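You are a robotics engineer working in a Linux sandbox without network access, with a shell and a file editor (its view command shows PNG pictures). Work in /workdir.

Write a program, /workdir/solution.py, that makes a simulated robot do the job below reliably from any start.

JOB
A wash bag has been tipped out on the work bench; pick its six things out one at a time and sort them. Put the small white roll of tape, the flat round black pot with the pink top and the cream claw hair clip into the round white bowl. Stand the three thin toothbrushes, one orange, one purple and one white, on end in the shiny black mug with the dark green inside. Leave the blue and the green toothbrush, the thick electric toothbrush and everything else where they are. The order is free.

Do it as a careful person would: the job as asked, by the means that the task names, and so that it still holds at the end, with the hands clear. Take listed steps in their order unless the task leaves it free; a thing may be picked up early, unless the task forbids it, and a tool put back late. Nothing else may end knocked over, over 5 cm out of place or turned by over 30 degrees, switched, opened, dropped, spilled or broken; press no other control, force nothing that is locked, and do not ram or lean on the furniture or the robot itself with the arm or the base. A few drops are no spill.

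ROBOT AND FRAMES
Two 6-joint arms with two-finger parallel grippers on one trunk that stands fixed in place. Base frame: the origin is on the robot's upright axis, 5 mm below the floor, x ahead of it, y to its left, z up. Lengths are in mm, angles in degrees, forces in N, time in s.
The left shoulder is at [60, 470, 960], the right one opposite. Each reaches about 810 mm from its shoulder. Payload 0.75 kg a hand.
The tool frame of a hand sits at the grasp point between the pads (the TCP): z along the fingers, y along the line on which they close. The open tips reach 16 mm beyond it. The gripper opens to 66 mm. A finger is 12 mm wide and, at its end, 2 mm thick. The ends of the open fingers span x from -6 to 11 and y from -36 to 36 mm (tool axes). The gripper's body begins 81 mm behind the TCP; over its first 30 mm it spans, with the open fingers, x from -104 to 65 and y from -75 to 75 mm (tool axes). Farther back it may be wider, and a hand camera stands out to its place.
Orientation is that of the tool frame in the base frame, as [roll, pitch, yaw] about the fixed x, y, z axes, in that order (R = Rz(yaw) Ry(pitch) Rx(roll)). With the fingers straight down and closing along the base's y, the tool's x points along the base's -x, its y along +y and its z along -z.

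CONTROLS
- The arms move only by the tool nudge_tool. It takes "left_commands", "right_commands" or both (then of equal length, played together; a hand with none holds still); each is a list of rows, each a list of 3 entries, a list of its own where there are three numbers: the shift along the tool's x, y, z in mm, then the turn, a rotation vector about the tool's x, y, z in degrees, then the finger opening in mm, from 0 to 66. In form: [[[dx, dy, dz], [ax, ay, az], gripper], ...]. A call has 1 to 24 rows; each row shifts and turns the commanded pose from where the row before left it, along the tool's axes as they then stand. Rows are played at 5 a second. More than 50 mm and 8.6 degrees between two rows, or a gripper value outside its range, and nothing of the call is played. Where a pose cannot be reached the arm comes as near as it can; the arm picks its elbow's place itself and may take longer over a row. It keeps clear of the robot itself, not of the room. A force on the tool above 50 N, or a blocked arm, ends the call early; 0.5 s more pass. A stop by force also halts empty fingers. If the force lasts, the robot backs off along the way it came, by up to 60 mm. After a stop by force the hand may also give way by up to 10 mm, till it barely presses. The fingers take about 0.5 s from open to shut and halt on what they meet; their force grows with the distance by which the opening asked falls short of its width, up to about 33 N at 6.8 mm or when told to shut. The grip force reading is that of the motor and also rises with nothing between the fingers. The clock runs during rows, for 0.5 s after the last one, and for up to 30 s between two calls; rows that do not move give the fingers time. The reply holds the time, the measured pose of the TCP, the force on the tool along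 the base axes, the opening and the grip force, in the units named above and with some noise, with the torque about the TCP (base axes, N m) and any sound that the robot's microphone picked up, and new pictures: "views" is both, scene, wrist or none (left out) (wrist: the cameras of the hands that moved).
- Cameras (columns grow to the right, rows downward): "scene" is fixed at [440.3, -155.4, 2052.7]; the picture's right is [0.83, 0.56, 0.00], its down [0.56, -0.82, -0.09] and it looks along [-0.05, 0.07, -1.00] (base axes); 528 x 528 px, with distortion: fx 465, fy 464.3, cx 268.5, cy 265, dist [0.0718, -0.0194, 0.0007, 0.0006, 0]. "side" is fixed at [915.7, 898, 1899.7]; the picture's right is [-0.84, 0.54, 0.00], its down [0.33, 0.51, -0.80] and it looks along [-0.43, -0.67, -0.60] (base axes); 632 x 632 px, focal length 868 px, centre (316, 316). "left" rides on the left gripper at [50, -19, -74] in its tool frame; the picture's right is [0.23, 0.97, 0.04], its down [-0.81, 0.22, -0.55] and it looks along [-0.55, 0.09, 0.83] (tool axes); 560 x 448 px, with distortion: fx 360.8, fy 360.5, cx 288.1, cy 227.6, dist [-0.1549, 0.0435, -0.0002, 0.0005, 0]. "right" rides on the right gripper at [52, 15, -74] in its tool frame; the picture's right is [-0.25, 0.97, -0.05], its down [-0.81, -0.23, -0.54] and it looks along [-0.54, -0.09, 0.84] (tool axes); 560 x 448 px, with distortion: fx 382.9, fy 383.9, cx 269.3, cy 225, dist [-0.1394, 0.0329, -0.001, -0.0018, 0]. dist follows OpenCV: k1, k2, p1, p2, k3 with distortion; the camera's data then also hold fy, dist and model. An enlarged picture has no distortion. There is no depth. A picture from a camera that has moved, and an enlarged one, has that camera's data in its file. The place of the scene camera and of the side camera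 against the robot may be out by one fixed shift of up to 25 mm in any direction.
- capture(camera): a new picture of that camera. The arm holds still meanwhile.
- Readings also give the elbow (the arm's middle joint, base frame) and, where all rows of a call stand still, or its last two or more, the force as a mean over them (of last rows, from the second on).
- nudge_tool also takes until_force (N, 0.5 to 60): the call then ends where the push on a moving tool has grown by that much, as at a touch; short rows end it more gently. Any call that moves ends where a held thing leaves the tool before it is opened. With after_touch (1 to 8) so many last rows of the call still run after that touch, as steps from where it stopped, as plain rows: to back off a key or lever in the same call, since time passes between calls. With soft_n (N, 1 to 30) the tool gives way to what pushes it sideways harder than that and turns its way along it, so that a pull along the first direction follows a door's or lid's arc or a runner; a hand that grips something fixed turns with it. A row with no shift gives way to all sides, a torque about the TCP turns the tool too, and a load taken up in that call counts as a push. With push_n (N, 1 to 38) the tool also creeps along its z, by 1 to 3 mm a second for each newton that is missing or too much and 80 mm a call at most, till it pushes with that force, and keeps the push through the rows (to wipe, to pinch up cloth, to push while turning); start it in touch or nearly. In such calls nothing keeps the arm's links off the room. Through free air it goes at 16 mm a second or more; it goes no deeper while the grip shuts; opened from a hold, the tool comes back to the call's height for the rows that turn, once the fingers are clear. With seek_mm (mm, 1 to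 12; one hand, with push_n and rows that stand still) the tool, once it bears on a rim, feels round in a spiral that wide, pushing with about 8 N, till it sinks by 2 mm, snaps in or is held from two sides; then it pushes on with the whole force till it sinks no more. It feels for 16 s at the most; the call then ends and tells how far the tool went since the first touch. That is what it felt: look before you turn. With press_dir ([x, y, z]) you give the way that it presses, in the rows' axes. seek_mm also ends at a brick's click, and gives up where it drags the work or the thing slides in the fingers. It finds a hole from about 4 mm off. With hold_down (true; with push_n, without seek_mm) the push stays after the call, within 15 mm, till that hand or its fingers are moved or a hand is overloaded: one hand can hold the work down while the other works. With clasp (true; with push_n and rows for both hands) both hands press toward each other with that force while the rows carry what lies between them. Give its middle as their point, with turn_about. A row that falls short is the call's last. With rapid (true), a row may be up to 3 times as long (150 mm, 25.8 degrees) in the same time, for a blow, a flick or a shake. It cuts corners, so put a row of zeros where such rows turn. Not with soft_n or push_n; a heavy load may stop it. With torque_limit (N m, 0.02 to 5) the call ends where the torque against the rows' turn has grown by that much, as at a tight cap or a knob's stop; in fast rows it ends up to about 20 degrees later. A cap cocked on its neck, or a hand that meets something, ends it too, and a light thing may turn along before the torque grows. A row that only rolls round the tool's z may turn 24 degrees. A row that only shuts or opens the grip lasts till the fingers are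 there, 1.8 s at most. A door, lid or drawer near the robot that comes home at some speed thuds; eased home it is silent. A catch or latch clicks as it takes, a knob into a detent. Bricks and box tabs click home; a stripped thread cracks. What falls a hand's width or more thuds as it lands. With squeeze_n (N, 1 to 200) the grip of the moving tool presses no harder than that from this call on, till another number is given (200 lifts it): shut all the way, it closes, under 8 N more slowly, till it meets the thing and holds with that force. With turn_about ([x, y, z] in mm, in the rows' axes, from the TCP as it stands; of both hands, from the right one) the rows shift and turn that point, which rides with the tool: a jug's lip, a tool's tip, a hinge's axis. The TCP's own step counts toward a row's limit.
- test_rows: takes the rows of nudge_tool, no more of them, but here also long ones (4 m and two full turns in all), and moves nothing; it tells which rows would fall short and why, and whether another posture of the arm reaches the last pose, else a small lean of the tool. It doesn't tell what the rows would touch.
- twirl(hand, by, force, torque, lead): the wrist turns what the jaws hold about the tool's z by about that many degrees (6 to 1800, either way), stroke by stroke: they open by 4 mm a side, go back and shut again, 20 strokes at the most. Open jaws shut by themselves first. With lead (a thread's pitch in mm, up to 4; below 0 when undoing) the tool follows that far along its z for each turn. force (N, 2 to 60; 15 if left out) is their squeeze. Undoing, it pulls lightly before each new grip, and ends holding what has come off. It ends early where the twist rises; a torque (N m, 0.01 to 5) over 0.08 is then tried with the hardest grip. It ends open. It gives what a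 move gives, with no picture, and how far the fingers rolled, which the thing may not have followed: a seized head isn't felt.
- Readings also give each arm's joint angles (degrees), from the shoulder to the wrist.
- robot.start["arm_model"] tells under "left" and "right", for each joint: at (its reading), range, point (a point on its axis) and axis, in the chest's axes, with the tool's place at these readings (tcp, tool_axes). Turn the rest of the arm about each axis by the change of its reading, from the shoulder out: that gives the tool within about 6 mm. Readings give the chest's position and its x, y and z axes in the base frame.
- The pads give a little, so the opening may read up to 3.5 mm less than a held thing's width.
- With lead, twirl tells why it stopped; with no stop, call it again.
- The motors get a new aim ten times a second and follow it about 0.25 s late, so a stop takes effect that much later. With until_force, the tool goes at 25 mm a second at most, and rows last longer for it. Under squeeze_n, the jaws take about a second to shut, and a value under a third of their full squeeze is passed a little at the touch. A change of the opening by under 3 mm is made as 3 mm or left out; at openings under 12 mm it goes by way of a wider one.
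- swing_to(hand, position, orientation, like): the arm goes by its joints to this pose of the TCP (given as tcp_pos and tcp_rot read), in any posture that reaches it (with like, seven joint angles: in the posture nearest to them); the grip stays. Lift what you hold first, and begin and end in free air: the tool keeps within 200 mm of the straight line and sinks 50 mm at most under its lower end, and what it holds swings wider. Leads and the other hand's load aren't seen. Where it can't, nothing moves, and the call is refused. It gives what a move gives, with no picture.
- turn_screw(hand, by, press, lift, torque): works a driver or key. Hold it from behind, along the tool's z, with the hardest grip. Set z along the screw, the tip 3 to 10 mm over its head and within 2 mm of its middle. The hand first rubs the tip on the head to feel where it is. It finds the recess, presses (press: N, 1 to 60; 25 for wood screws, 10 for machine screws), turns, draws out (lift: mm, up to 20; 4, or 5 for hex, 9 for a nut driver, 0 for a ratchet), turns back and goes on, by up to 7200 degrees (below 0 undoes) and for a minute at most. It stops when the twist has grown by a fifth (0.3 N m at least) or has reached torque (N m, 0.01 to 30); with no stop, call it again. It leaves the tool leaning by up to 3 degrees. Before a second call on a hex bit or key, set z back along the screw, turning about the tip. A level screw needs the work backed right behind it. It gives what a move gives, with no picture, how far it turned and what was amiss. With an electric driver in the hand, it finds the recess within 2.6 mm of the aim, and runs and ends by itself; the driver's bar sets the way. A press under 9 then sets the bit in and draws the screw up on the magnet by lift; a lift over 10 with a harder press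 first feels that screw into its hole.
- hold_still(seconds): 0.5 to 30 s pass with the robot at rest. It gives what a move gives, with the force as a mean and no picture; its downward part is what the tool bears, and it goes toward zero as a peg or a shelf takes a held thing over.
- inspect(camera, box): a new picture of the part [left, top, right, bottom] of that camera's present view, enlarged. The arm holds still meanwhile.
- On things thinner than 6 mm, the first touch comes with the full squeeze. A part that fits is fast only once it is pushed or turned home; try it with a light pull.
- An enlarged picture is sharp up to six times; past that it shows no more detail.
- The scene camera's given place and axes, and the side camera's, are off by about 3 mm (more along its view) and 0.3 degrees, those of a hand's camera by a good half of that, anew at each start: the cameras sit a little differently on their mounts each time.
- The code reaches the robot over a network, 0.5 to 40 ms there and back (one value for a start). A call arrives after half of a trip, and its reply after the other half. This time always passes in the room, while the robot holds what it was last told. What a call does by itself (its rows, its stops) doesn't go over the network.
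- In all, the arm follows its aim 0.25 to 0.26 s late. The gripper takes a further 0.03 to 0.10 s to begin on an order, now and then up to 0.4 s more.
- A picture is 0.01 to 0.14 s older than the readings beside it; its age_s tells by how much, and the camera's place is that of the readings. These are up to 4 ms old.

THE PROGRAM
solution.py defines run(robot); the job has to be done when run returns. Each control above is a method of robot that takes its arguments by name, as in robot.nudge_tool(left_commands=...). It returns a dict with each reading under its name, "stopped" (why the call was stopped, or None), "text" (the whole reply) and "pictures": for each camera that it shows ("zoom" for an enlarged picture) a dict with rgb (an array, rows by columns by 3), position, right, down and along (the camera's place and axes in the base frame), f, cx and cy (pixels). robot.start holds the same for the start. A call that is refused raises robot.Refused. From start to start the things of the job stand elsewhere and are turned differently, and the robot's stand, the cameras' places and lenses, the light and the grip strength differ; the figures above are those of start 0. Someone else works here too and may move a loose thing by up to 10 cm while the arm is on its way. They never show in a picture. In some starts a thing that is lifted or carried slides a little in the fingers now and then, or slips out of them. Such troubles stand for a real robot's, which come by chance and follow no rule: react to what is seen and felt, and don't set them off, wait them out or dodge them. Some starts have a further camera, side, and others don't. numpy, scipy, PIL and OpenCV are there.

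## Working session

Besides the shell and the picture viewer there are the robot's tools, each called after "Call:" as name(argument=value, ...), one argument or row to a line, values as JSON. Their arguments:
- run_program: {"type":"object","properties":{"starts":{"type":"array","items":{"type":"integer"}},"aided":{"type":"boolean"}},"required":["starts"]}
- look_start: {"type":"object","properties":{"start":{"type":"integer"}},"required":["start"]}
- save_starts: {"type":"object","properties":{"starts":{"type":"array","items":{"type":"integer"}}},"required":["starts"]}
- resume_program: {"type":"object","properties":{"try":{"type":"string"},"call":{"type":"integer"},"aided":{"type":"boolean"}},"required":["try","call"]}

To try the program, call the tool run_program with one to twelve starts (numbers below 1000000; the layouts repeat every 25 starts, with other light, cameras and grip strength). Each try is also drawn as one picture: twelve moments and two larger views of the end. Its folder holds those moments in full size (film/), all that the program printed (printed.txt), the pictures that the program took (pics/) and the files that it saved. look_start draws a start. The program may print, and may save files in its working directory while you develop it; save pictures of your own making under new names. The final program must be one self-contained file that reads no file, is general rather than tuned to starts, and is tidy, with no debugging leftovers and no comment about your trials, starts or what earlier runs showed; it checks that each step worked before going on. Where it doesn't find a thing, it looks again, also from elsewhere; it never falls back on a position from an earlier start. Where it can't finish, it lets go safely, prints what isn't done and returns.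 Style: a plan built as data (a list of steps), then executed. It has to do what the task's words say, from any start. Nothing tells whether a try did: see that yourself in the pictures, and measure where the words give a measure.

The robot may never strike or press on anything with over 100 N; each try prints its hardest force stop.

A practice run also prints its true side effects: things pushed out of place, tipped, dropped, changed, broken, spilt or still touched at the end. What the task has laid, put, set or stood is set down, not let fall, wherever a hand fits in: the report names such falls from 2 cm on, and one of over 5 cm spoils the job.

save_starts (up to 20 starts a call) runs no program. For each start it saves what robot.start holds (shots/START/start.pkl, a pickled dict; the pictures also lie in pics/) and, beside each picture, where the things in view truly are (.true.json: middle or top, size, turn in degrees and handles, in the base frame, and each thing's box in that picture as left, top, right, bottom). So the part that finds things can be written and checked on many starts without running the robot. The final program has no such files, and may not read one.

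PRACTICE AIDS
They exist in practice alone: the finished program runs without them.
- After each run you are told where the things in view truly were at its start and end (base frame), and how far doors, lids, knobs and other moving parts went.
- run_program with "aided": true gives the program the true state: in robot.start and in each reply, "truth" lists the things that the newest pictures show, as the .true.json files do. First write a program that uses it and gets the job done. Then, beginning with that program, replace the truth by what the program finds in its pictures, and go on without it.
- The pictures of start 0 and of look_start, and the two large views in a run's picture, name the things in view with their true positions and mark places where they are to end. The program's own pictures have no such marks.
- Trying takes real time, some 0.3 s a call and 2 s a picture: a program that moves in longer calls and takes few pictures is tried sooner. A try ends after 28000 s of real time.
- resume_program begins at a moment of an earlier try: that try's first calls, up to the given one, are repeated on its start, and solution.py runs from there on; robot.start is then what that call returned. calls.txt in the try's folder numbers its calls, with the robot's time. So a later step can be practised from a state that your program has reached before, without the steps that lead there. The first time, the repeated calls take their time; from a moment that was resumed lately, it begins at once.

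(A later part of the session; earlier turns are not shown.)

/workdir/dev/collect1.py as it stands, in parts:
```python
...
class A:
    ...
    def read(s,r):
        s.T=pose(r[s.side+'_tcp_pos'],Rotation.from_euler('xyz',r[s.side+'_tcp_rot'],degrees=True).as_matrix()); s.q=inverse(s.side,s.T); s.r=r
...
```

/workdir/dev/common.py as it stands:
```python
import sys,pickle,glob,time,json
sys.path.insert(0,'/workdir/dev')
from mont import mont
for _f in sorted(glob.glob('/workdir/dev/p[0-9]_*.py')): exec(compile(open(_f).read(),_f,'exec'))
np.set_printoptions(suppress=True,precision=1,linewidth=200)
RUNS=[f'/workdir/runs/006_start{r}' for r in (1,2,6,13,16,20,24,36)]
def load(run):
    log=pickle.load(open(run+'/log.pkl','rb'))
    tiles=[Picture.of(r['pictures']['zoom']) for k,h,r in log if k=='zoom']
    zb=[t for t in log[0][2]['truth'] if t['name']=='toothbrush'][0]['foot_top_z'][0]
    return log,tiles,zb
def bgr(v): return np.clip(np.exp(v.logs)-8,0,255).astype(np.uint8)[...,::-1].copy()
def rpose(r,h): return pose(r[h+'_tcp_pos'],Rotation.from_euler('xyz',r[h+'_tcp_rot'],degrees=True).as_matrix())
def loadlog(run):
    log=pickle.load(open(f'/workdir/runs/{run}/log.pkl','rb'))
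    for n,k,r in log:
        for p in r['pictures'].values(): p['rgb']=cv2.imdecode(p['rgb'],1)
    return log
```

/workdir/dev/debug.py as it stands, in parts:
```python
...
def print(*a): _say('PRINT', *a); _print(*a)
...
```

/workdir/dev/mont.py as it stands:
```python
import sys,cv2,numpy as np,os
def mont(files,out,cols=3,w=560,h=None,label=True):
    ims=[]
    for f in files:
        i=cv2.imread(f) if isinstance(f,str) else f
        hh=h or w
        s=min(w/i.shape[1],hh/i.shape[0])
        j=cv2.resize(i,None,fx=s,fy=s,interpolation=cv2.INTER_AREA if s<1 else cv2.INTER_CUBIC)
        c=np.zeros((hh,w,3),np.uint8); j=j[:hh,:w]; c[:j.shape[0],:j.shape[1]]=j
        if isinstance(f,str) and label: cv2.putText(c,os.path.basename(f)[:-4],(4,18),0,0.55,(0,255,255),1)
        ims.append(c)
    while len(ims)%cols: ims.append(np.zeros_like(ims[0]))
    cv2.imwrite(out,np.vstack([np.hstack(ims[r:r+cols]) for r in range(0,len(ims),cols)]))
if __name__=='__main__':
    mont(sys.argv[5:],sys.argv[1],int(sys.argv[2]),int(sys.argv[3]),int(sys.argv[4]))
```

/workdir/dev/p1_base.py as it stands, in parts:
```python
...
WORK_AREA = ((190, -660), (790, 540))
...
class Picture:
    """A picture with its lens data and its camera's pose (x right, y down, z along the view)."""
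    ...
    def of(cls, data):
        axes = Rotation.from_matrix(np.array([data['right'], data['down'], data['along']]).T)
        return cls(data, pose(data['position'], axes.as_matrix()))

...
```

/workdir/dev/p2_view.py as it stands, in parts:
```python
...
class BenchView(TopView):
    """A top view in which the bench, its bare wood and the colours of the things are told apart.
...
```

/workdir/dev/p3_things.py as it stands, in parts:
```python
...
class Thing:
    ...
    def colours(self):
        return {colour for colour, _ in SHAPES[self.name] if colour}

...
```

```bash
cd /workdir && ls runs/008_start5 runs/008_start5/film && cut -c1-260 runs/008_start5/debug.txt
```

```text
runs/008_start5:
calls.txt
debug.txt
film
film.png
log.pkl
pics
printed.txt
solution.py

runs/008_start5/film:
00_0s.png
01_17s.png
02_44s.png
03_61s.png
04_81s.png
05_104s.png
06_118s.png
07_146s.png
08_175s.png
09_208s.png
10_248s.png
11_286s.png
[17 17s] sight left 0.80 [ -5.4   7.7 -20.6  -2.2   1.7  -1.2]
[17 17s] sight left 0.86 [ 3.6 -2.7 -0.9 -0.1 -0.1  0.1]
[17 17s] sight left 0.84 [ 0.1 -0.2  0.5 -0.6 -0.3  0.3]
[24 36s] sight right 0.60 [ 7.9 -1.9  5.6  0.  -2.4 -2.2]
[24 36s] sight right 0.77 [ 1.9  3.2  0.6 -0.1 -0.1  0.1]
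[24 36s] sight right 0.77 [ 1.6  0.2 -0.6 -0.5  0.2  0.1]
[24 36s] view 4.6s mug[527,-225,0]/2 pot[391,149,0]/-4 tape[502,108,9]/0 oran[487,82,0]/90 purp[522,85,0]/87 whit[582,96,0]/-100 clip[426,-25,0]/121
[24 36s] bearings 14.9s level 903.3 [(3, array([ 0.6,  0. , -0. , -3.3, -0.4,  0.4,  8. ,  6.2,  3.2])), (3, array([ 0.7, -0.1, -0.2, -2.5, -1.4,  1.9,  3.4, -1.6,  1.5]))]
[24 36s] PRINT the bowl is not in sight
[32 36s] view 0.4s mug[527,-225,0]/4 pot[391,149,0]/-1 tape[502,108,9]/0 oran[487,82,0]/90 purp[522,85,0]/87 whit[582,96,0]/-100 clip[426,-25,0]/121
[32 36s] PRINT the bowl is not in sight
[40 36s] view 0.5s mug[527,-225,0]/4 pot[391,149,0]/-1 tape[503,108,9]/0 oran[487,82,0]/90 purp[522,85,0]/87 whit[582,96,0]/-100 clip[426,-25,0]/121
[40 36s] PRINT the bowl is not in sight
[48 36s] view 0.5s mug[527,-225,0]/4 pot[391,149,0]/-1 tape[502,108,9]/0 oran[487,82,0]/90 purp[522,85,0]/87 whit[582,96,0]/-100 clip[426,-25,0]/121
[48 36s] PRINT the bowl is not in sight
[56 36s] view 0.4s mug[527,-225,0]/4 pot[391,149,0]/-1 tape[502,108,9]/0 oran[487,82,0]/90 purp[522,85,0]/87 whit[582,96,0]/-100 clip[426,-25,0]/121
[56 36s] PRINT the bowl is not in sight
[64 36s] view 0.5s mug[527,-225,0]/4 pot[391,149,0]/-1 tape[502,108,9]/0 oran[487,82,0]/90 purp[522,85,0]/87 whit[582,96,0]/-100 clip[426,-25,0]/121
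[64 36s] PRINT the bowl is not in sight
[72 36s] view 0.5s mug[527,-225,0]/4 pot[391,149,0]/-1 tape[502,108,9]/0 oran[487,82,0]/90 purp[522,85,0]/87 whit[582,96,0]/-100 clip[426,-25,0]/121
[72 36s] PRINT the bowl is not in sight
[80 36s] view 0.4s mug[527,-225,0]/4 pot[391,149,0]/-1 tape[502,108,9]/0 oran[487,82,0]/90 purp[522,85,0]/87 whit[582,96,0]/-100 clip[426,-25,0]/121
[80 36s] PRINT the bowl is not in sight
[88 36s] view 0.4s mug[527,-225,0]/4 pot[391,149,0]/-1 tape[502,108,9]/0 oran[487,82,0]/90 purp[522,85,0]/87 whit[582,96,0]/-100 clip[426,-25,0]/121
[88 36s] PRINT the bowl is not in sight
[96 36s] view 0.4s mug[527,-225,0]/4 pot[391,149,0]/-1 tape[502,108,9]/0 oran[487,82,0]/90 purp[522,85,0]/87 whit[582,96,0]/-100 clip[426,-25,0]/121
[96 36s] PRINT the bowl is not in sight
[104 36s] view 0.4s mug[527,-225,0]/4 pot[391,149,0]/-1 tape[502,108,9]/0 oran[487,82,0]/90 purp[522,85,0]/87 whit[582,96,0]/-100 clip[426,-25,0]/121
[104 36s] PRINT the bowl is not in sight
[112 36s] view 0.4s mug[527,-225,0]/4 pot[391,149,0]/-1 tape[503,108,9]/0 oran[487,82,0]/90 purp[522,85,0]/87 whit[582,96,0]/-100 clip[426,-25,0]/121
[112 36s] PRINT the bowl is not in sight
[120 36s] view 0.5s mug[527,-225,0]/4 pot[391,149,0]/-1 tape[502,108,9]/0 oran[487,82,0]/90 purp[522,85,0]/87 whit[582,96,0]/-100 clip[426,-25,0]/121
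[120 36s] PRINT the bowl is not in sight
[128 36s] view 0.5s mug[527,-225,0]/4 pot[391,149,0]/-1 tape[502,108,9]/0 oran[487,82,0]/90 purp[522,85,0]/87 whit[582,96,0]/-100 clip[426,-25,0]/121
[128 36s] PRINT the bowl is not in sight
[136 36s] view 0.5s mug[527,-225,0]/4 pot[391,149,0]/-1 tape[502,108,9]/0 oran[487,82,0]/90 purp[522,85,0]/87 whit[582,96,0]/-100 clip[426,-25,0]/121
[136 36s] PRINT the bowl is not in sight
[144 36s] view 0.6s mug[527,-225,0]/4 pot[391,149,0]/-1 tape[503,108,9]/0 oran[487,82,0]/90 purp[522,85,0]/87 whit[582,96,0]/-100 clip[426,-25,0]/121
[144 36s] MOVE orange toothbrush right relay cost 10.5 2.0s grasp [-25.7   1.9  21.1] [0.59, -0.14, -0.8] q [ 45.  51.  43.  25.  56. -57.] [ 25.  25.  90. -26.  92. 116.] goal [ 440. -420.  904.]
[146 70s] sight right 0.71 [-0.7  0.1 -2.9  0.   0.2 -0.1]
[146 70s]   snapped orange toothbrush [0.5 0.7 0. ] 0.73 vis 0.38 was 0.65
[148 72s]   creep 13 miss [-0.4 -0.  -0.2] turn [-0.6  1.1  0.5]
[149 73s]   creep 4 miss [0.3 0.6 1.9] turn [0.2 0.5 0.5]
[152 75s]   creep 0 miss [-1.1 -0.9 -2.1] turn [-0.1  0.7  0.3]
[153 76s]   grip 0 -> 13.0
[156 85s]   creep 32 miss [-0.5  0.   0.6] turn [-0.2  2.5 -1.6]
[157 86s]   creep 12 miss [-0.4  0.2 -0.3] turn [ 0.1  0.9 -0.6]
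[158 86s]   creep 0 miss [-0.1  0.8 -1.3] turn [ 0.6  0.3 -0.2]
[159 88s]   grip 26 -> 23.8
[169 92s] view 0.6s mug[527,-225,0]/4 pot[391,149,0]/-1 tape[474,110,0]/0 oran[437,-417,0]/-89 purp[525,85,0]/86 whit[582,96,0]/-100 clip[426,-25,0]/121
[169 92s] MOVE orange toothbrush right final cost 0.4 1.3s grasp [28.4  0.  17. ] [-0.45, 0.0, -0.89] q [-10.  12. 108.  31.  70.  65.] [ 24.  12.  91.  22.  36. -29.] goal [ 552. -204. 1005.]
[171 99s] sight right 0.81 [-0.5 -0.9 -2.5 -0.4 -0.2  0.2]
[171 99s]   snapped orange toothbrush [ 0.3 -0.2  0. ] 0.96 vis 0.72 was 0.95
[172 100s]   creep 16 miss [-0.6 -0.3 -0.9] turn [-0.2  1.4  0.5]
[173 101s]   creep 4 miss [ 0.8 -1.3  1.3] turn [ 0.  -0.3 -0.3]
[176 103s]   creep 0 miss [-0.4 -1.3 -2.4] turn [-0.5  0.1 -0.6]
[177 104s]   grip 0 -> 11.8
[180 112s] sight right 0.00 [ 0.  0.  0. -0. -0. -0.]
[180 112s]   snapped mug [-3. -3.  0.] 0.00 vis 0.00 was 0.00
[181 113s]   creep 110 miss [-1.7  0.4 -2.5] turn [-9.2 14.   2.4]
[182 114s]   creep 12 miss [-4.   0.9  3.8] turn [-1.3  0.6 -0.4]
[183 115s]   creep 0 miss [-1.8  1.1 -1.1] turn [-0.6 -0.5 -0.7]
[184 117s]   grip 26 -> 25.9
[194 122s] view 0.6s mug[527,-225,0]/4 pot[391,149,0]/-1 tape[474,110,0]/0 oran*[554,-205,103]/38 purp[525,85,0]/86 whit[582,96,0]/-100 clip[426,-25,0]/121
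[194 122s] MOVE purple toothbrush right relay cost 13.1 1.3s grasp [-27.7   1.8  20.4] [0.71, -0.12, -0.7] q [ 42.  54.  41.  34.  50. -63.] [ 28.  28.  89. -32.  97. 120.] goal [ 440. -420.  904.]
[196 130s] sight right 0.73 [ 0.2  1.3 -1.2  0.1  0.2 -0.1]
[196 130s]   snapped purple toothbrush [-0.   2.5  0. ] 0.89 vis 0.36 was 0.88
[200 134s]   creep 13 miss [-0.8 -0.8  1.2] turn [-0.   0.6  0.6]
[201 134s]   creep 4 miss [ 0.1  0.4 -4.9] turn [0.3 0.3 0.6]
[203 136s]   creep 0 miss [ 0.1  0.2 -1.5] turn [0.7 0.1 0.2]
[204 137s]   grip 0 -> 13.2
[205 139s] STOPPED stopped in row 6 (right hand): the held thing left the tool; the commanded pose is now the measured one
[206 141s]   grip 26 -> 25.9
[206 141s] PRINT the right arm stopped: stopped in row 6 (right hand): the held thing left the tool; the commanded pose is now the measured one
[215 146s] view 0.5s mug[527,-225,0]/9 pot[391,149,0]/-1 tape[474,110,0]/0 oran*[554,-205,103]/38 purp[540,69,0]/71 whit[582,96,0]/-100 clip[426,-25,0]/121
[215 146s] MOVE purple toothbrush right relay cost 9.6 1.2s grasp [-27.6   0.   18.1] [0.71, 0.0, -0.71] q [ 41.  51.  46.  31.  46. -44.] [  -7.   29.   88.   37.   95. -136.] goal [ 440. -380.  904.]
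[217 154s] sight right 0.70 [ 0.2  1.7 -1.6  0.3  0.   0.2]
[217 154s]   snapped purple toothbrush [-0.1  0.1  0. ] 0.70 vis 0.40 was 0.70
[218 155s]   creep 16 miss [-0.9 -0.9  0.3] turn [-0.8  0.3  0.9]
[219 156s]   creep 4 miss [ 0.1 -1.4 -2.8] turn [-0.5  0.   0.4]
[222 158s]   creep 0 miss [ 0.3  0.1 -1.4] turn [ 0.1 -0.2 -0.2]
[223 159s]   grip 0 -> 8.4
[224 161s] STOPPED stopped in row 6 (right hand): the held thing left the tool; the commanded pose is now the measured one
[225 162s]   grip 26 -> 25.9
[225 162s] PRINT the right arm stopped: stopped in row 6 (right hand): the held thing left the tool; the commanded pose is now the measured one
[234 167s] view 0.6s mug[527,-225,0]/9 pot[391,149,0]/-1 tape[474,110,0]/0 oran*[554,-205,103]/38 purp[534,53,0]/72 whit[583,97,0]/-100 clip[426,-25,0]/121
[234 167s] MOVE purple toothbrush right relay cost 9.0 1.3s grasp [-27.8   0.   18.1] [0.71, 0.0, -0.71] q [ 40.  48.  53.  35.  45. -50.] [  -8.   28.   88.   37.   95. -136.] goal [ 440. -380.  904.]
[236 175s] sight right 0.68 [ 0.2  1.7 -1.1  0.1  0.1  0.3]
[236 175s]   snapped purple toothbrush [ 1.3 -2.8  0. ] 0.70 vis 0.40 was 0.56
[237 177s]   creep 16 miss [-0.4  0.  -1.3] turn [-0.6  0.3  0.6]
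[238 177s]   creep 4 miss [ 0.3 -1.1  1.5] turn [-0.3 -0.2  0. ]
[241 180s]   creep 0 miss [ 0.3 -0.4 -1.3] turn [-0.4 -0.3 -0.2]
[242 181s]   grip 0 -> 8.4
[244 187s]   creep 32 miss [-0.1 -0.7  1. ] turn [-0.8  1.5  2.2]
[245 188s]   creep 12 miss [-0.3 -0.4 -2.2] turn [-0.7  0.6  1.1]
[248 190s]   creep 0 miss [-0.  -0.7 -4.5] turn [-1.3  0.5  0. ]
[249 191s]   grip 26 -> 25.2
[259 197s] view 0.6s mug[527,-225,0]/9 pot[391,149,0]/-1 tape[474,110,0]/0 oran*[554,-205,103]/38 purp[439,-382,0]/120 whit[583,97,0]/-100 clip[426,-25,0]/121
[259 197s] MOVE purple toothbrush right final cost 1.2 0.7s grasp [28.1  0.  17. ] [-0.45, 0.0, -0.89] q [ 30.  10. 110. -28.  66. -76.] [ 28.   9.  94. -15.  37.  37.] goal [ 552. -245. 1001.]
[261 205s] sight right 0.81 [-0.2 -2.8 -0.2  0.1  0.4  0.1]
[261 205s]   snapped purple toothbrush [4.4 1.7 0. ] 0.78 vis 0.73 was 0.65
[265 208s]   creep 16 miss [0.6 1.  2.1] turn [-0.6  1.  -0.6]
[266 209s]   creep 4 miss [-0.1 -1.1 -3.1] turn [-0.5  0.8 -0.4]
[269 211s]   creep 0 miss [-0.  -1.5 -1.3] turn [-0.3  0.2 -0.5]
[270 212s]   grip 0 -> 8.4
[272 218s] sight right 0.77 [-15.1   1.9  69.5   2.2   6.7   2.7]
[272 218s]   snapped mug [-3. -3.  0.] 0.00 vis 0.00 was 0.00
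[273 219s]   creep 111 miss [-0.4 -0.1  0.7] turn [-7.2 15.7 -2.4]
[274 221s]   creep 12 miss [-5.4 -1.3 -6.4] turn [-2.1  3.4 -0.1]
[275 222s]   creep 0 miss [-0.8 -0.8  0.2] turn [-0.3  0.4  0.6]
[276 223s]   grip 26 -> 26.4
[286 228s] view 0.6s mug[528,-225,0]/8 pot[391,149,0]/-1 tape[474,110,0]/0 oran*[554,-205,103]/38 purp*[553,-244,97]/-22 whit[583,97,0]/-100 clip[426,-25,0]/121
[286 228s] MOVE white toothbrush left relay cost 9.8 1.2s grasp [-24.2  -2.   21.5] [0.45, 0.15, -0.88] q [-28.  49.  43. -21.  72.  80.] [-38.  47.  47. -14.  63.  59.] goal [545.  20. 904.]
[288 236s] sight left 0.79 [ 1.6  6.1 -3.5 -0.6 -1.8  0.2]
[288 236s]   snapped white toothbrush [-2.9 -2.2  0. ] 0.99 vis 0.26 was 0.68
[290 238s]   creep 14 miss [0.  0.7 0.4] turn [ 0.3 -0.4 -0. ]
[291 239s]   creep 4 miss [ 1.9 -0.3  0.2] turn [-0.2 -1.2  0.3]
[294 241s]   creep 0 miss [-0.6  0.9 -2.4] turn [ 0.3 -0.6  0.1]
[295 242s]   grip 0 -> 13.2
[297 244s]   creep 32 miss [-2.5 -0.3  0.4] turn [ 1.2  1.7 -1.1]
[298 245s]   creep 12 miss [  1.1  -0.4 -16.4] turn [ 0.5  1.2 -0.8]
[300 247s]   creep 0 miss [ 0.9  0.5 -0. ] turn [-0.7 -0.2 -0.5]
[301 248s]   grip 26 -> 25.9
[311 253s] view 0.5s mug[528,-225,0]/8 pot[391,149,0]/-1 tape[474,110,0]/0 oran*[554,-205,103]/38 purp*[553,-244,97]/-22 whit[548,18,0]/-90 clip[426,-25,0]/121
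[311 253s] MOVE white toothbrush right final cost 4.5 0.5s grasp [36.5 -1.9 21.1] [-0.59, 0.14, -0.8] q [ 36.  50.  45.  30.  60. -68.] [ 41.  10.  92. -44.  65. -74.] goal [ 514. -252. 1003.]
[313 261s] sight right 0.78 [ 0.8  0.2 -2.   0.4 -0.1  0.3]
[313 261s]   snapped white toothbrush [0.3 4.3 0. ] 0.98 vis 0.35 was 0.94
[317 265s]   creep 14 miss [ 0.7 -1.2  2.9] turn [-0.8  0.5  0.2]
[318 265s]   creep 4 miss [ 0.6 -0.9 -3.4] turn [-0.7  0.4  0.1]
[320 267s]   creep 0 miss [-0.5  0.  -1.3] turn [-0.8  0.1  0.1]
[321 268s]   grip 0 -> 11.0
[323 274s] SOUND heard: thud
[323 274s]   grip 26 -> 25.9
[323 274s] PRINT the white toothbrush is not in the fingers (opening 5 mm)
[332 279s] view 1.6s mug[528,-225,0]/9 pot[391,149,0]/-1 tape[474,110,0]/0 oran*[554,-205,103]/38 purp*[553,-244,97]/-22 clip[426,-25,0]/121
[332 279s] PRINT the white toothbrush is not in sight
[340 279s] view 1.4s mug[528,-224,0]/10 pot[391,149,0]/0 tape[474,110,0]/0 oran*[554,-205,103]/38 purp*[553,-244,97]/-22 clip[426,-25,0]/121
[340 279s] PRINT the white toothbrush is not in sight
[348 279s] view 1.6s mug[528,-224,0]/10 pot[391,149,0]/0 tape[474,110,0]/0 oran*[554,-205,103]/38 purp*[553,-244,97]/-22 clip[426,-25,0]/121
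[348 279s] PRINT the white toothbrush is not in sight
[356 279s] view 1.7s mug[528,-224,0]/10 pot[391,149,0]/0 tape[474,110,0]/0 oran*[554,-205,103]/38 purp*[553,-244,97]/-22 clip[426,-25,0]/121
[356 279s] PRINT not done: ['tape', 'pot', 'clip', 'white toothbrush']
[356 279s] cpu 65
```

View /workdir/runs/008_start5/film.png

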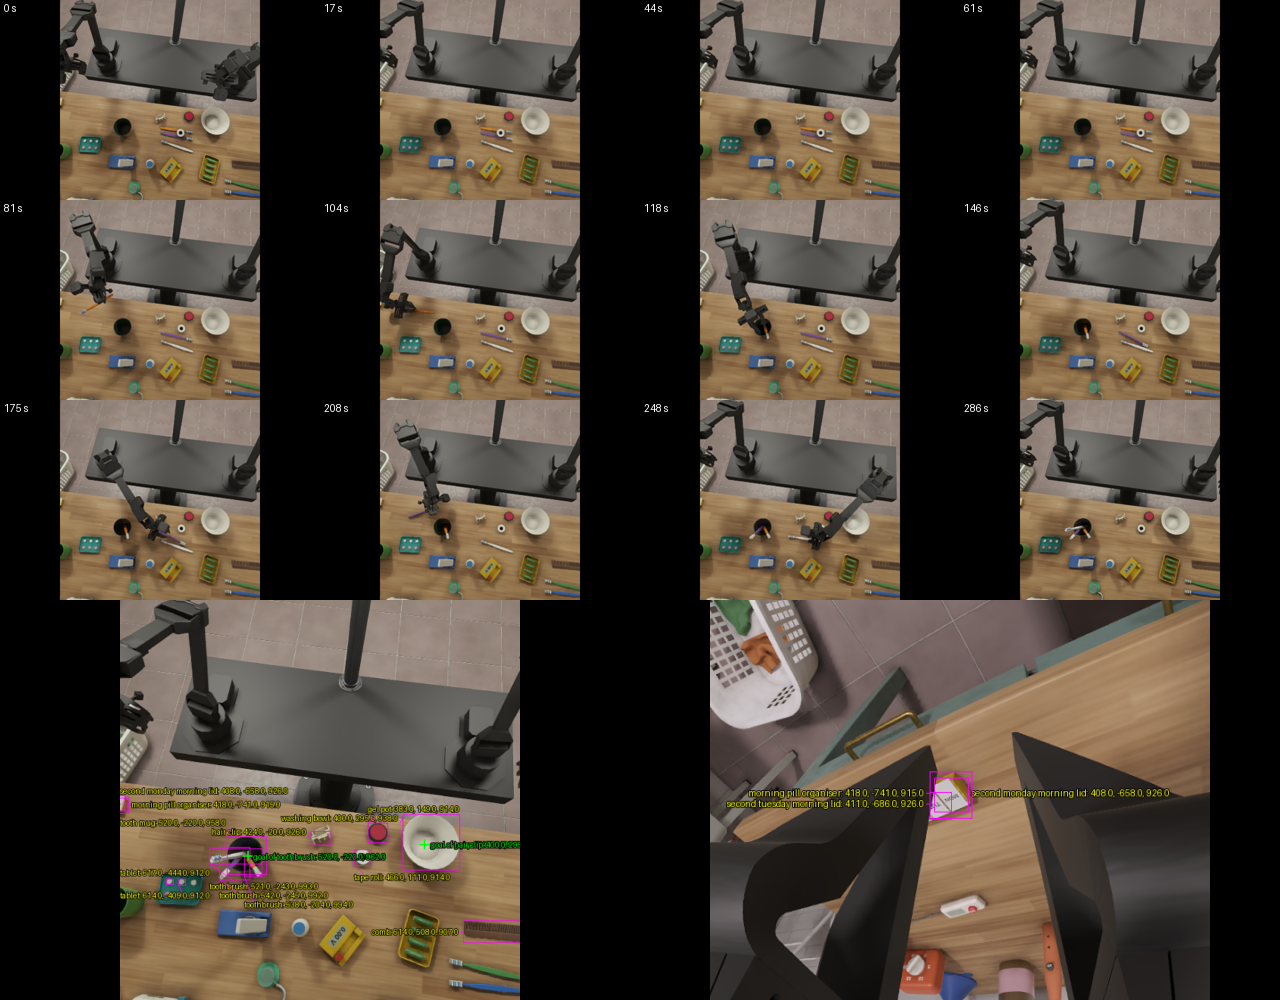

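```bash
cd /workdir && cat > dev/t14.py <<'E'
exec(open('/workdir/dev/common.py').read())
log=loadlog('008_start5')
tiles=[Picture.of(r['pictures']['zoom']) for n,k,r in log[:14] if n=='inspect']
v=BenchView(tiles,903.3,WORK_AREA)
g=lambda a: cv2.cvtColor((np.asarray(a,np.float32)*255).astype(np.uint8),cv2.COLOR_GRAY2BGR)
mont([bgr(v),g(v.colours['white']),g(v.wood),g(v.ground)],'/tmp/a.png',2,800,400)
print([t for t in log[0][2]['truth'] if 'bowl' in t['name']])
E
OMP_NUM_THREADS=1 python3 dev/t14.py
```

```text
[{'name': 'washing bowl', 'centre': [400.0, 295.0, 938.0], 'size': [162.0, 162.0, 66.0], 'yaw': -10.0, 'tilt': 0, 'foot_top_z': [905.0, 971.0]}]
```

View /tmp/a.png

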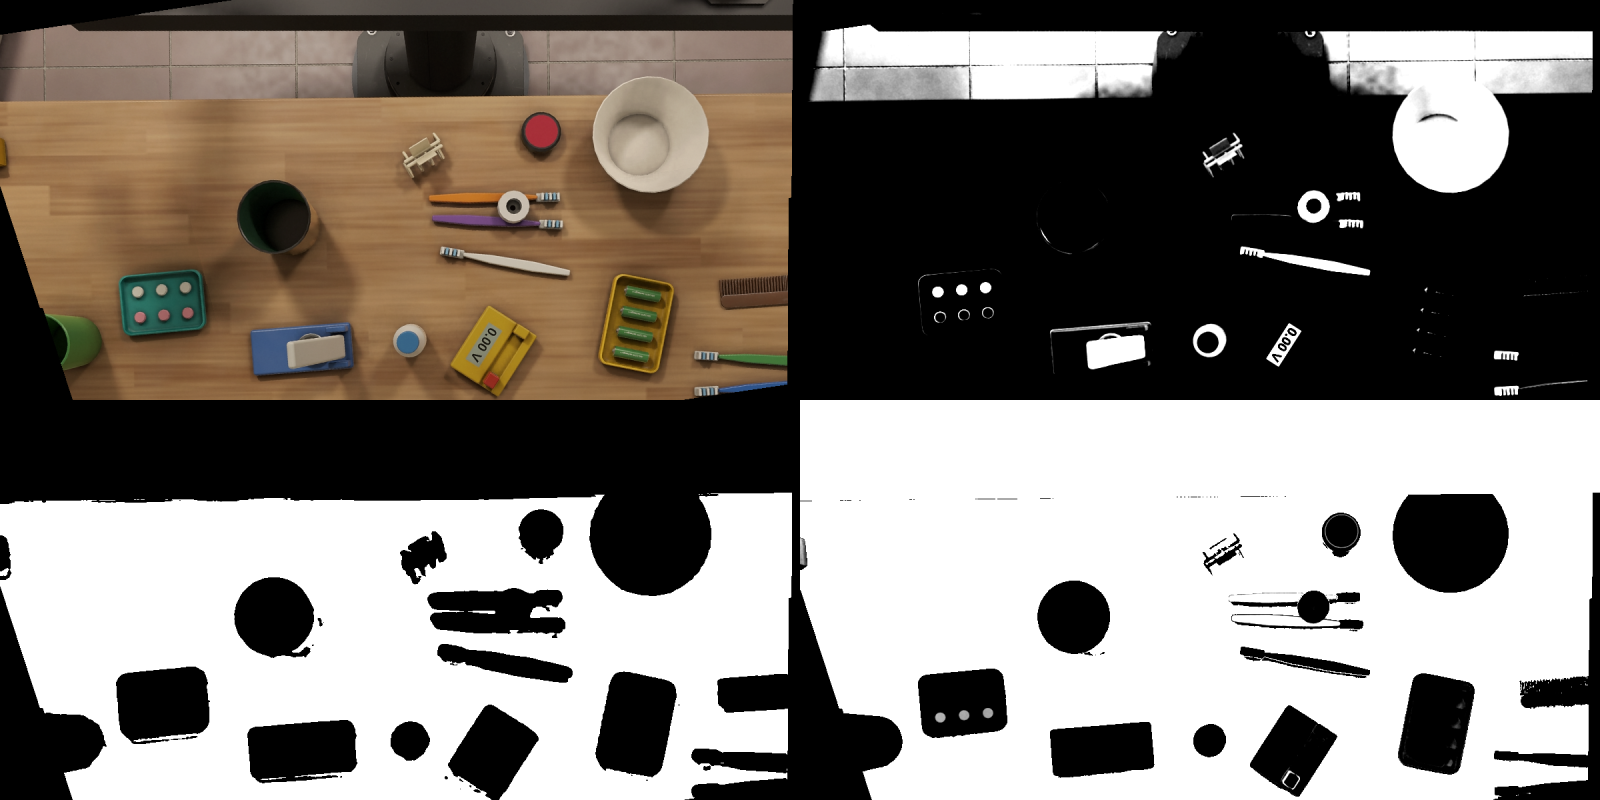

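```bash
cd /workdir && cat > dev/t15.py <<'E'
exec(open('/workdir/dev/common.py').read())
log=loadlog('008_start5')
for i in (203,204,205,206,223,224,242,243,321,322,323):
    n,k,r=log[i]
    rows=k.get('right_commands')
    print(i,n,len(rows),np.array([x[0] for x in rows[:8]]).round().tolist(), r['right_tcp_pos'],r['right_opening'],r['right_gripper_force'],r['clock'],r['stopped'])
print(log[205][2]['text'])
print(log[322][2]['text'])
E
OMP_NUM_THREADS=1 python3 dev/t15.py; grep -v creep runs/008_start7/debug.txt | cut -c1-230 | awk '!s[$3 $4 $5 $6 $7 $8 $9]++' | head -60
```

```text
203 nudge_tool 1 [[1.0, -0.0, 2.0]] [517.2, 55.9, 924.4] 25.9 0.0 135.8 None
204 nudge_tool 2 [[0, 0, 0], [0, 0, 0]] [517.8, 57.0, 925.1] 13.2 22.3 136.9 None
205 nudge_tool 24 [[-29.0, -7.0, -27.0], [-29.0, -7.0, -27.0], [-29.0, -7.0, -27.0], [-29.0, -7.0, -27.0], [-29.0, -7.0, -27.0], [-29.0, -7.0, -27.0], [5.0, -1.0, -13.0], [6.0, -2.0, -13.0]] [507.1, 49.3, 1098.7] 0.0 18.1 138.8 stopped in row 6 (right hand): the held thing left the tool; the commanded pose is now the measured one
206 nudge_tool 2 [[0, 0, 0], [0, 0, 0]] [507.3, 49.1, 1098.2] 25.9 0.0 140.7 None
223 nudge_tool 2 [[0, 0, 0], [0, 0, 0]] [528.2, 40.3, 921.4] 8.4 23.0 158.9 None
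224 nudge_tool 24 [[-29.0, 1.0, -28.0], [-29.0, 1.0, -28.0], [-29.0, 1.0, -28.0], [-29.0, 1.0, -28.0], [-29.0, 1.0, -28.0], [-29.0, 1.0, -28.0], [16.0, -25.0, -33.0], [20.0, -19.0, -34.0]] [521.8, 36.0, 1065.5] 0.0 17.4 160.6 stopped in row 6 (right hand): the held thing left the tool; the commanded pose is now the measured one
242 nudge_tool 2 [[0, 0, 0], [0, 0, 0]] [524.6, 23.1, 922.1] 8.4 23.2 180.8 None
243 nudge_tool 24 [[-28.0, 1.0, -27.0], [-28.0, 1.0, -27.0], [-28.0, 1.0, -27.0], [-28.0, 1.0, -27.0], [-28.0, 1.0, -27.0], [-28.0, 1.0, -27.0], [15.0, -22.0, -33.0], [19.0, -16.0, -33.0]] [449.1, -401.2, 979.7] 8.4 23.0 186.2 None
321 nudge_tool 2 [[0, 0, 0], [0, 0, 0]] [542.3, -19.8, 925.5] 11.0 23.3 267.9 None
322 nudge_tool 18 [[-26.0, -7.0, -33.0], [-26.0, -7.0, -33.0], [-26.0, -7.0, -33.0], [-26.0, -7.0, -33.0], [4.0, 0.0, -24.0], [7.0, -0.0, -25.0], [10.0, -1.0, -26.0], [14.0, -1.0, -27.0]] [481.7, -263.2, 1161.2] 5.0 22.8 272.1 None
323 nudge_tool 2 [[0, 0, 0], [0, 0, 0]] [482.1, -262.7, 1159.7] 25.9 0.1 274.0 None
clock: 138.8
left_tcp_pos: [269.3, 471.0, 1156.3]
left_tcp_rot: [-179.3, 1.8, -179.9]
left_force: [-2.7, 0.8, -5.9]
left_wrist_torque: [-0.09, -0.29, -0.04]
left_opening: 66.0
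left_gripper_force: 0.0
left_joint angles: [-0.9, -26.3, 0.0, 96.7, 0.7, 107.9, -0.6]
left_elbow: [-19.1, 469.1, 1255.1]
right_tcp_pos: [507.1, 49.3, 1098.7]
right_tcp_rot: [-148.8, 51.5, -70.1]
right_force: [-15.7, -14.3, -6.0]
right_wrist_torque: [0.3, -0.2, -0.16]
right_opening: 0.0
right_gripper_force: 18.1
right_joint angles: [42.2, 39.9, 0.0, 39.9, 32.8, 51.1, -61.5]
right_elbow: [235.9, -310.0, 1152.2]
right joints allow a turn about the tool's z of: [230.0, -110.0]
chest position: [0.0, -0.1, 960.0]
chest axes: [[1.0, 0.0, 0.0], [0.0, 1.0, 0.0], [0.0, 0.0, 1.0]]
stopped in row 6 (right hand): the held thing left the tool; the commanded pose is now the measured one
clock: 272.1
left_tcp_pos: [272.2, 470.5, 1153.8]
left_tcp_rot: [-179.2, 1.3, 179.8]
left_force: [10.0, 0.0, 8.8]
left_wrist_torque: [-0.07, -0.2, -0.04]
left_opening: 26.2
left_gripper_force: 0.0
left_joint angles: [-0.9, -25.6, 0.0, 96.7, 0.8, 107.6, -0.9]
left_elbow: [-16.1, 469.0, 1256.0]
right_tcp_pos: [481.7, -263.2, 1161.2]
right_tcp_rot: [-136.2, -43.1, -62.6]
right_force: [1.8, 2.8, 7.1]
right_wrist_torque: [-0.09, 0.31, -0.3]
right_opening: 5.0
right_gripper_force: 22.8
right_joint angles: [42.3, -3.2, 0.0, 92.5, -50.9, 57.6, -77.7]
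right_elbow: [92.1, -441.1, 1263.1]
right joints allow a turn about the tool's z of: [250.0, -90.0]
chest position: [0.0, -0.1, 960.0]
chest axes: [[1.0, 0.0, 0.0], [0.0, 1.0, 0.0], [0.0, 0.0, 1.0]]
[21 17s] sight left 0.77 [-19.   -2.6  -6.3  -3.2   0.4   1.2]
[21 17s] sight left 0.80 [ 2.2 -2.  -0.3  0.3 -0.2  0.1]
[21 17s] sight left 0.77 [ 0.  -1.2 -0.7 -0.1 -0.1  0.2]
[28 37s] sight right 0.67 [-14.5  -6.5   4.7   0.5   0.1   2.4]
[28 37s] sight right 0.73 [ 1.8  2.1  1.3  0.  -0.1 -0. ]
[28 37s] sight right 0.72 [-0.5 -1.   1.9  0.2 -0.3 -0.2]
[28 37s] view 4.8s bowl[388,238,0]/12 mug[518,-432,0]/22 pot[330,-41,0]/-7 tape[459,-92,9]/0 oran[444,-119,0]/91 purp[477,-115,0]/94 whit[531,-94,0]/113 clip[365,-216,0]/88
[28 37s] bearings 18.1s level 891.4 [(3, array([  0.3,  -0.2,  -0.1,  -2.3,  -1.6,  -1.8, -13.4,   0.6,   6.4])), (3, array([ -0. ,   0.1,  -0.1,   1. ,  -0.3,  -2.1, -11.7,  -7.6,   8. ]))]
[28 37s] MOVE tape right relay cost 5.3 7.0s grasp [ 1.4 -5.2 18.2] [-0.07, 0.25, -0.97] q [ 39.  43.  54.  11.  80. 114.] [ 52.  47.  48.   5.  72. 158.] goal [405.  20. 892.]
[30 60s] sight right 0.78 [ 1.5  0.9 -1.7  0.   0.  -0. ]
[30 60s]   snapped tape [-0.8 -1.1  0. ] 0.99 vis 0.93 was 0.75
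[39 67s]   grip 0 -> 41.6
[46 75s]   grip 58 -> 57.6
[60 81s] view 0.3s bowl[388,238,0]/12 mug[518,-432,0]/22 pot[330,-41,0]/-7 tape[403,20,0]/0 oran[453,-119,0]/89 purp[473,-115,0]/94 whit[531,-94,0]/113 clip[365,-216,0]/88
[60 81s] MOVE tape left final cost 1.8 5.1s grasp [-4.7  2.7 18.2] [0.22, -0.13, -0.97] q [-54.  38.  65.   9.  65. 156.] [ -31.   14.  102.  -13.   60. -112.] goal [388. 207. 906.]
[63 95s] sight left 0.84 [ 1.5 -1.  -0.5  0.2  0.1 -0.1]
[63 95s]   snapped tape [0.1 0.9 0. ] 0.99 vis 0.93 was 0.90
[69 101s]   grip 0 -> 42.8
[72 111s] sight left 0.73 [-0.7 -0.4 -0.5  0.1 -0.  -0.1]
[72 111s]   snapped bowl [0.4 0.9 0. ] 0.93 vis 0.52 was 0.74
[76 115s]   grip 57 -> 56.8
[90 120s] view 0.3s bowl[388,233,0]/16 mug[518,-432,0]/22 pot[330,-41,0]/-7 tape*[389,207,15]/-60 oran[453,-119,0]/89 purp[473,-115,0]/94 whit[531,-94,0]/113 clip[365,-216,0]/88
[90 120s] MOVE pot left final cost 2.1 0.9s grasp [ 0.   5.4 19.1] [-0.0, -0.26, -0.97] q [ -58.   41.   58.   -8.   71. -136.] [-39.  19.  92.  14.  80.  50.] goal [388. 258. 908.]
[92 127s] sight left 0.86 [-0.8 -2.3 -0.5  0.1 -0.4  0.1]
[92 127s]   snapped pot [0.2 1.6 0. ] 0.98 vis 0.93 was 0.68
[101 135s]   grip 0 -> 54.5
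[104 142s] sight left 0.72 [-0.8  2.  -0.5 -0.1  0.3 -0.1]
[104 142s]   snapped bowl [ 0.1 -1.5  0. ] 0.89 vis 0.63 was 0.52
[110 148s]   grip 66 -> 65.3
[124 152s] view 0.3s bowl[386,235,0]/19 mug[518,-432,0]/22 pot*[389,257,21]/180 tape*[389,207,15]/-60 oran[453,-119,0]/89 purp[473,-115,0]/94 whit[531,-94,0]/113 clip[365,-216,0]/88
[124 152s] MOVE clip right relay cost 6.6 1.1s grasp [ 5.4  0.  41.2] [-0.26, 0.0, -0.97] q [ 45.  22.  87. -11.  82. -39.] [ 54.  42.  52.   8.  74. 144.] goal [370.  20. 892.]
[126 160s] sight right 0.76 [-0.7 -2.8 -0.6 -0.2  0.2 -0.1]
[126 160s]   snapped clip [ 2.7 -1.4  0. ] 0.27 vis 0.91 was 0.24
[127 161s]   grip 46 -> 45.6
[127 161s] PRINT the clip is no longer where it was
[140 164s] view 0.4s bowl[386,235,0]/19 mug[518,-432,0]/22 pot*[389,257,21]/180 tape*[389,207,15]/-60 oran[453,-119,0]/89 purp[473,-115,0]/94 whit[531,-94,0]/113 clip[394,-255,0]/113
[140 164s] MOVE clip right relay cost 6.7 1.1s grasp [ 5.4  0.  41.3] [-0.26, 0.0, -0.97] q [ 41.  17.  95. -16.  73. -66.] [ 54.  42.  52.   8.  74. 144.] goal [370.  20. 892.]
[142 172s] sight right 0.78 [ 0.6 -1.9 -0.6 -0.1  0.1 -0. ]
[142 172s]   snapped clip [0.3 2.1 0. ] 0.88 vis 0.91 was 0.62
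[149 178s]   grip 0 -> 14.5
[155 189s]   grip 46 -> 46.4
[169 195s] MOVE clip left final cost 3.2 0.7s grasp [-5.4  0.  41.2] [0.26, -0.0, -0.97] q [ -49.   36.   64.   -8.   71. -136.] [-37.  23.  78.   1.  96.  -5.] goal [370. 219. 928.]
[171 202s] sight left 0.86 [-0.1 -1.7 -0.1 -0.  -0.1  0. ]
[171 202s]   snapped clip [0.5 1.3 0. ] 0.91 vis 0.91 was 0.71
[176 207s]   grip 0 -> 14.1
[177 211s] SOUND heard: thud
[178 212s] sight left 0.78 [-1.4  1.4 -0.6 -0.2  0.1 -0. ]
[178 212s]   snapped bowl [ 1.3 -0.8  0. ] 0.97 vis 0.49 was 0.78
[182 216s]   grip 46 -> 45.8
[196 220s] view 0.2s bowl[386,235,0]/21 mug[518,-432,0]/22 pot*[389,257,21]/180 tape*[389,207,15]/-60 oran[453,-119,0]/89 purp[473,-115,0]/94 whit[531,-94,0]/113 clip*[370,221,36]/150
[196 220s] PRINT no safe way to bring the orange toothbrush to the mug
[208 220s] view 0.2s bowl[386,235,0]/21 mug[518,-432,0]/21 pot*[389,257,21]/180 tape*[389,207,15]/-60 oran[453,-119,0]/89 purp[473,-115,0]/94 whit[531,-94,0]/113 clip*[370,221,36]/150
[316 220s] MOVE white toothbrush right relay cost 5.3 1.9s grasp [12.9  1.7 19. ] [0.45, -0.15, -0.88] q [32. 50. 45. 25. 73. 94.] [ 42.  14. 107.  23.  36. 115.] goal [ 370. -140.  892.]
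[318 255s] sight right 0.78 [ 1.5 -1.9 -0.7  0.4 -0.   0.1]
[318 255s]   snapped white toothbrush [ 0.3 -2.7  0. ] 0.97 vis 0.91 was 0.84
[327 262s]   grip 0 -> 12.1
[333 270s]   grip 26 -> 25.7
[347 275s] MOVE white toothbrush right final cost 0.3 1.4s grasp [28.  0. 17.] [-0.45, 0.0, -0.89] q [ 55.  48.  49. -17. 105. -33.] [  8.   2. 108. -13.  25.  19.] goal [ 550. -432.  992.]
[349 283s] sight right 0.78 [-0.2  1.2 -1.2 -0.3 -0.  -0.1]
[349 283s]   snapped white toothbrush [ 0.6 -2.9  0. ] 0.96 vis 0.66 was 0.86
```

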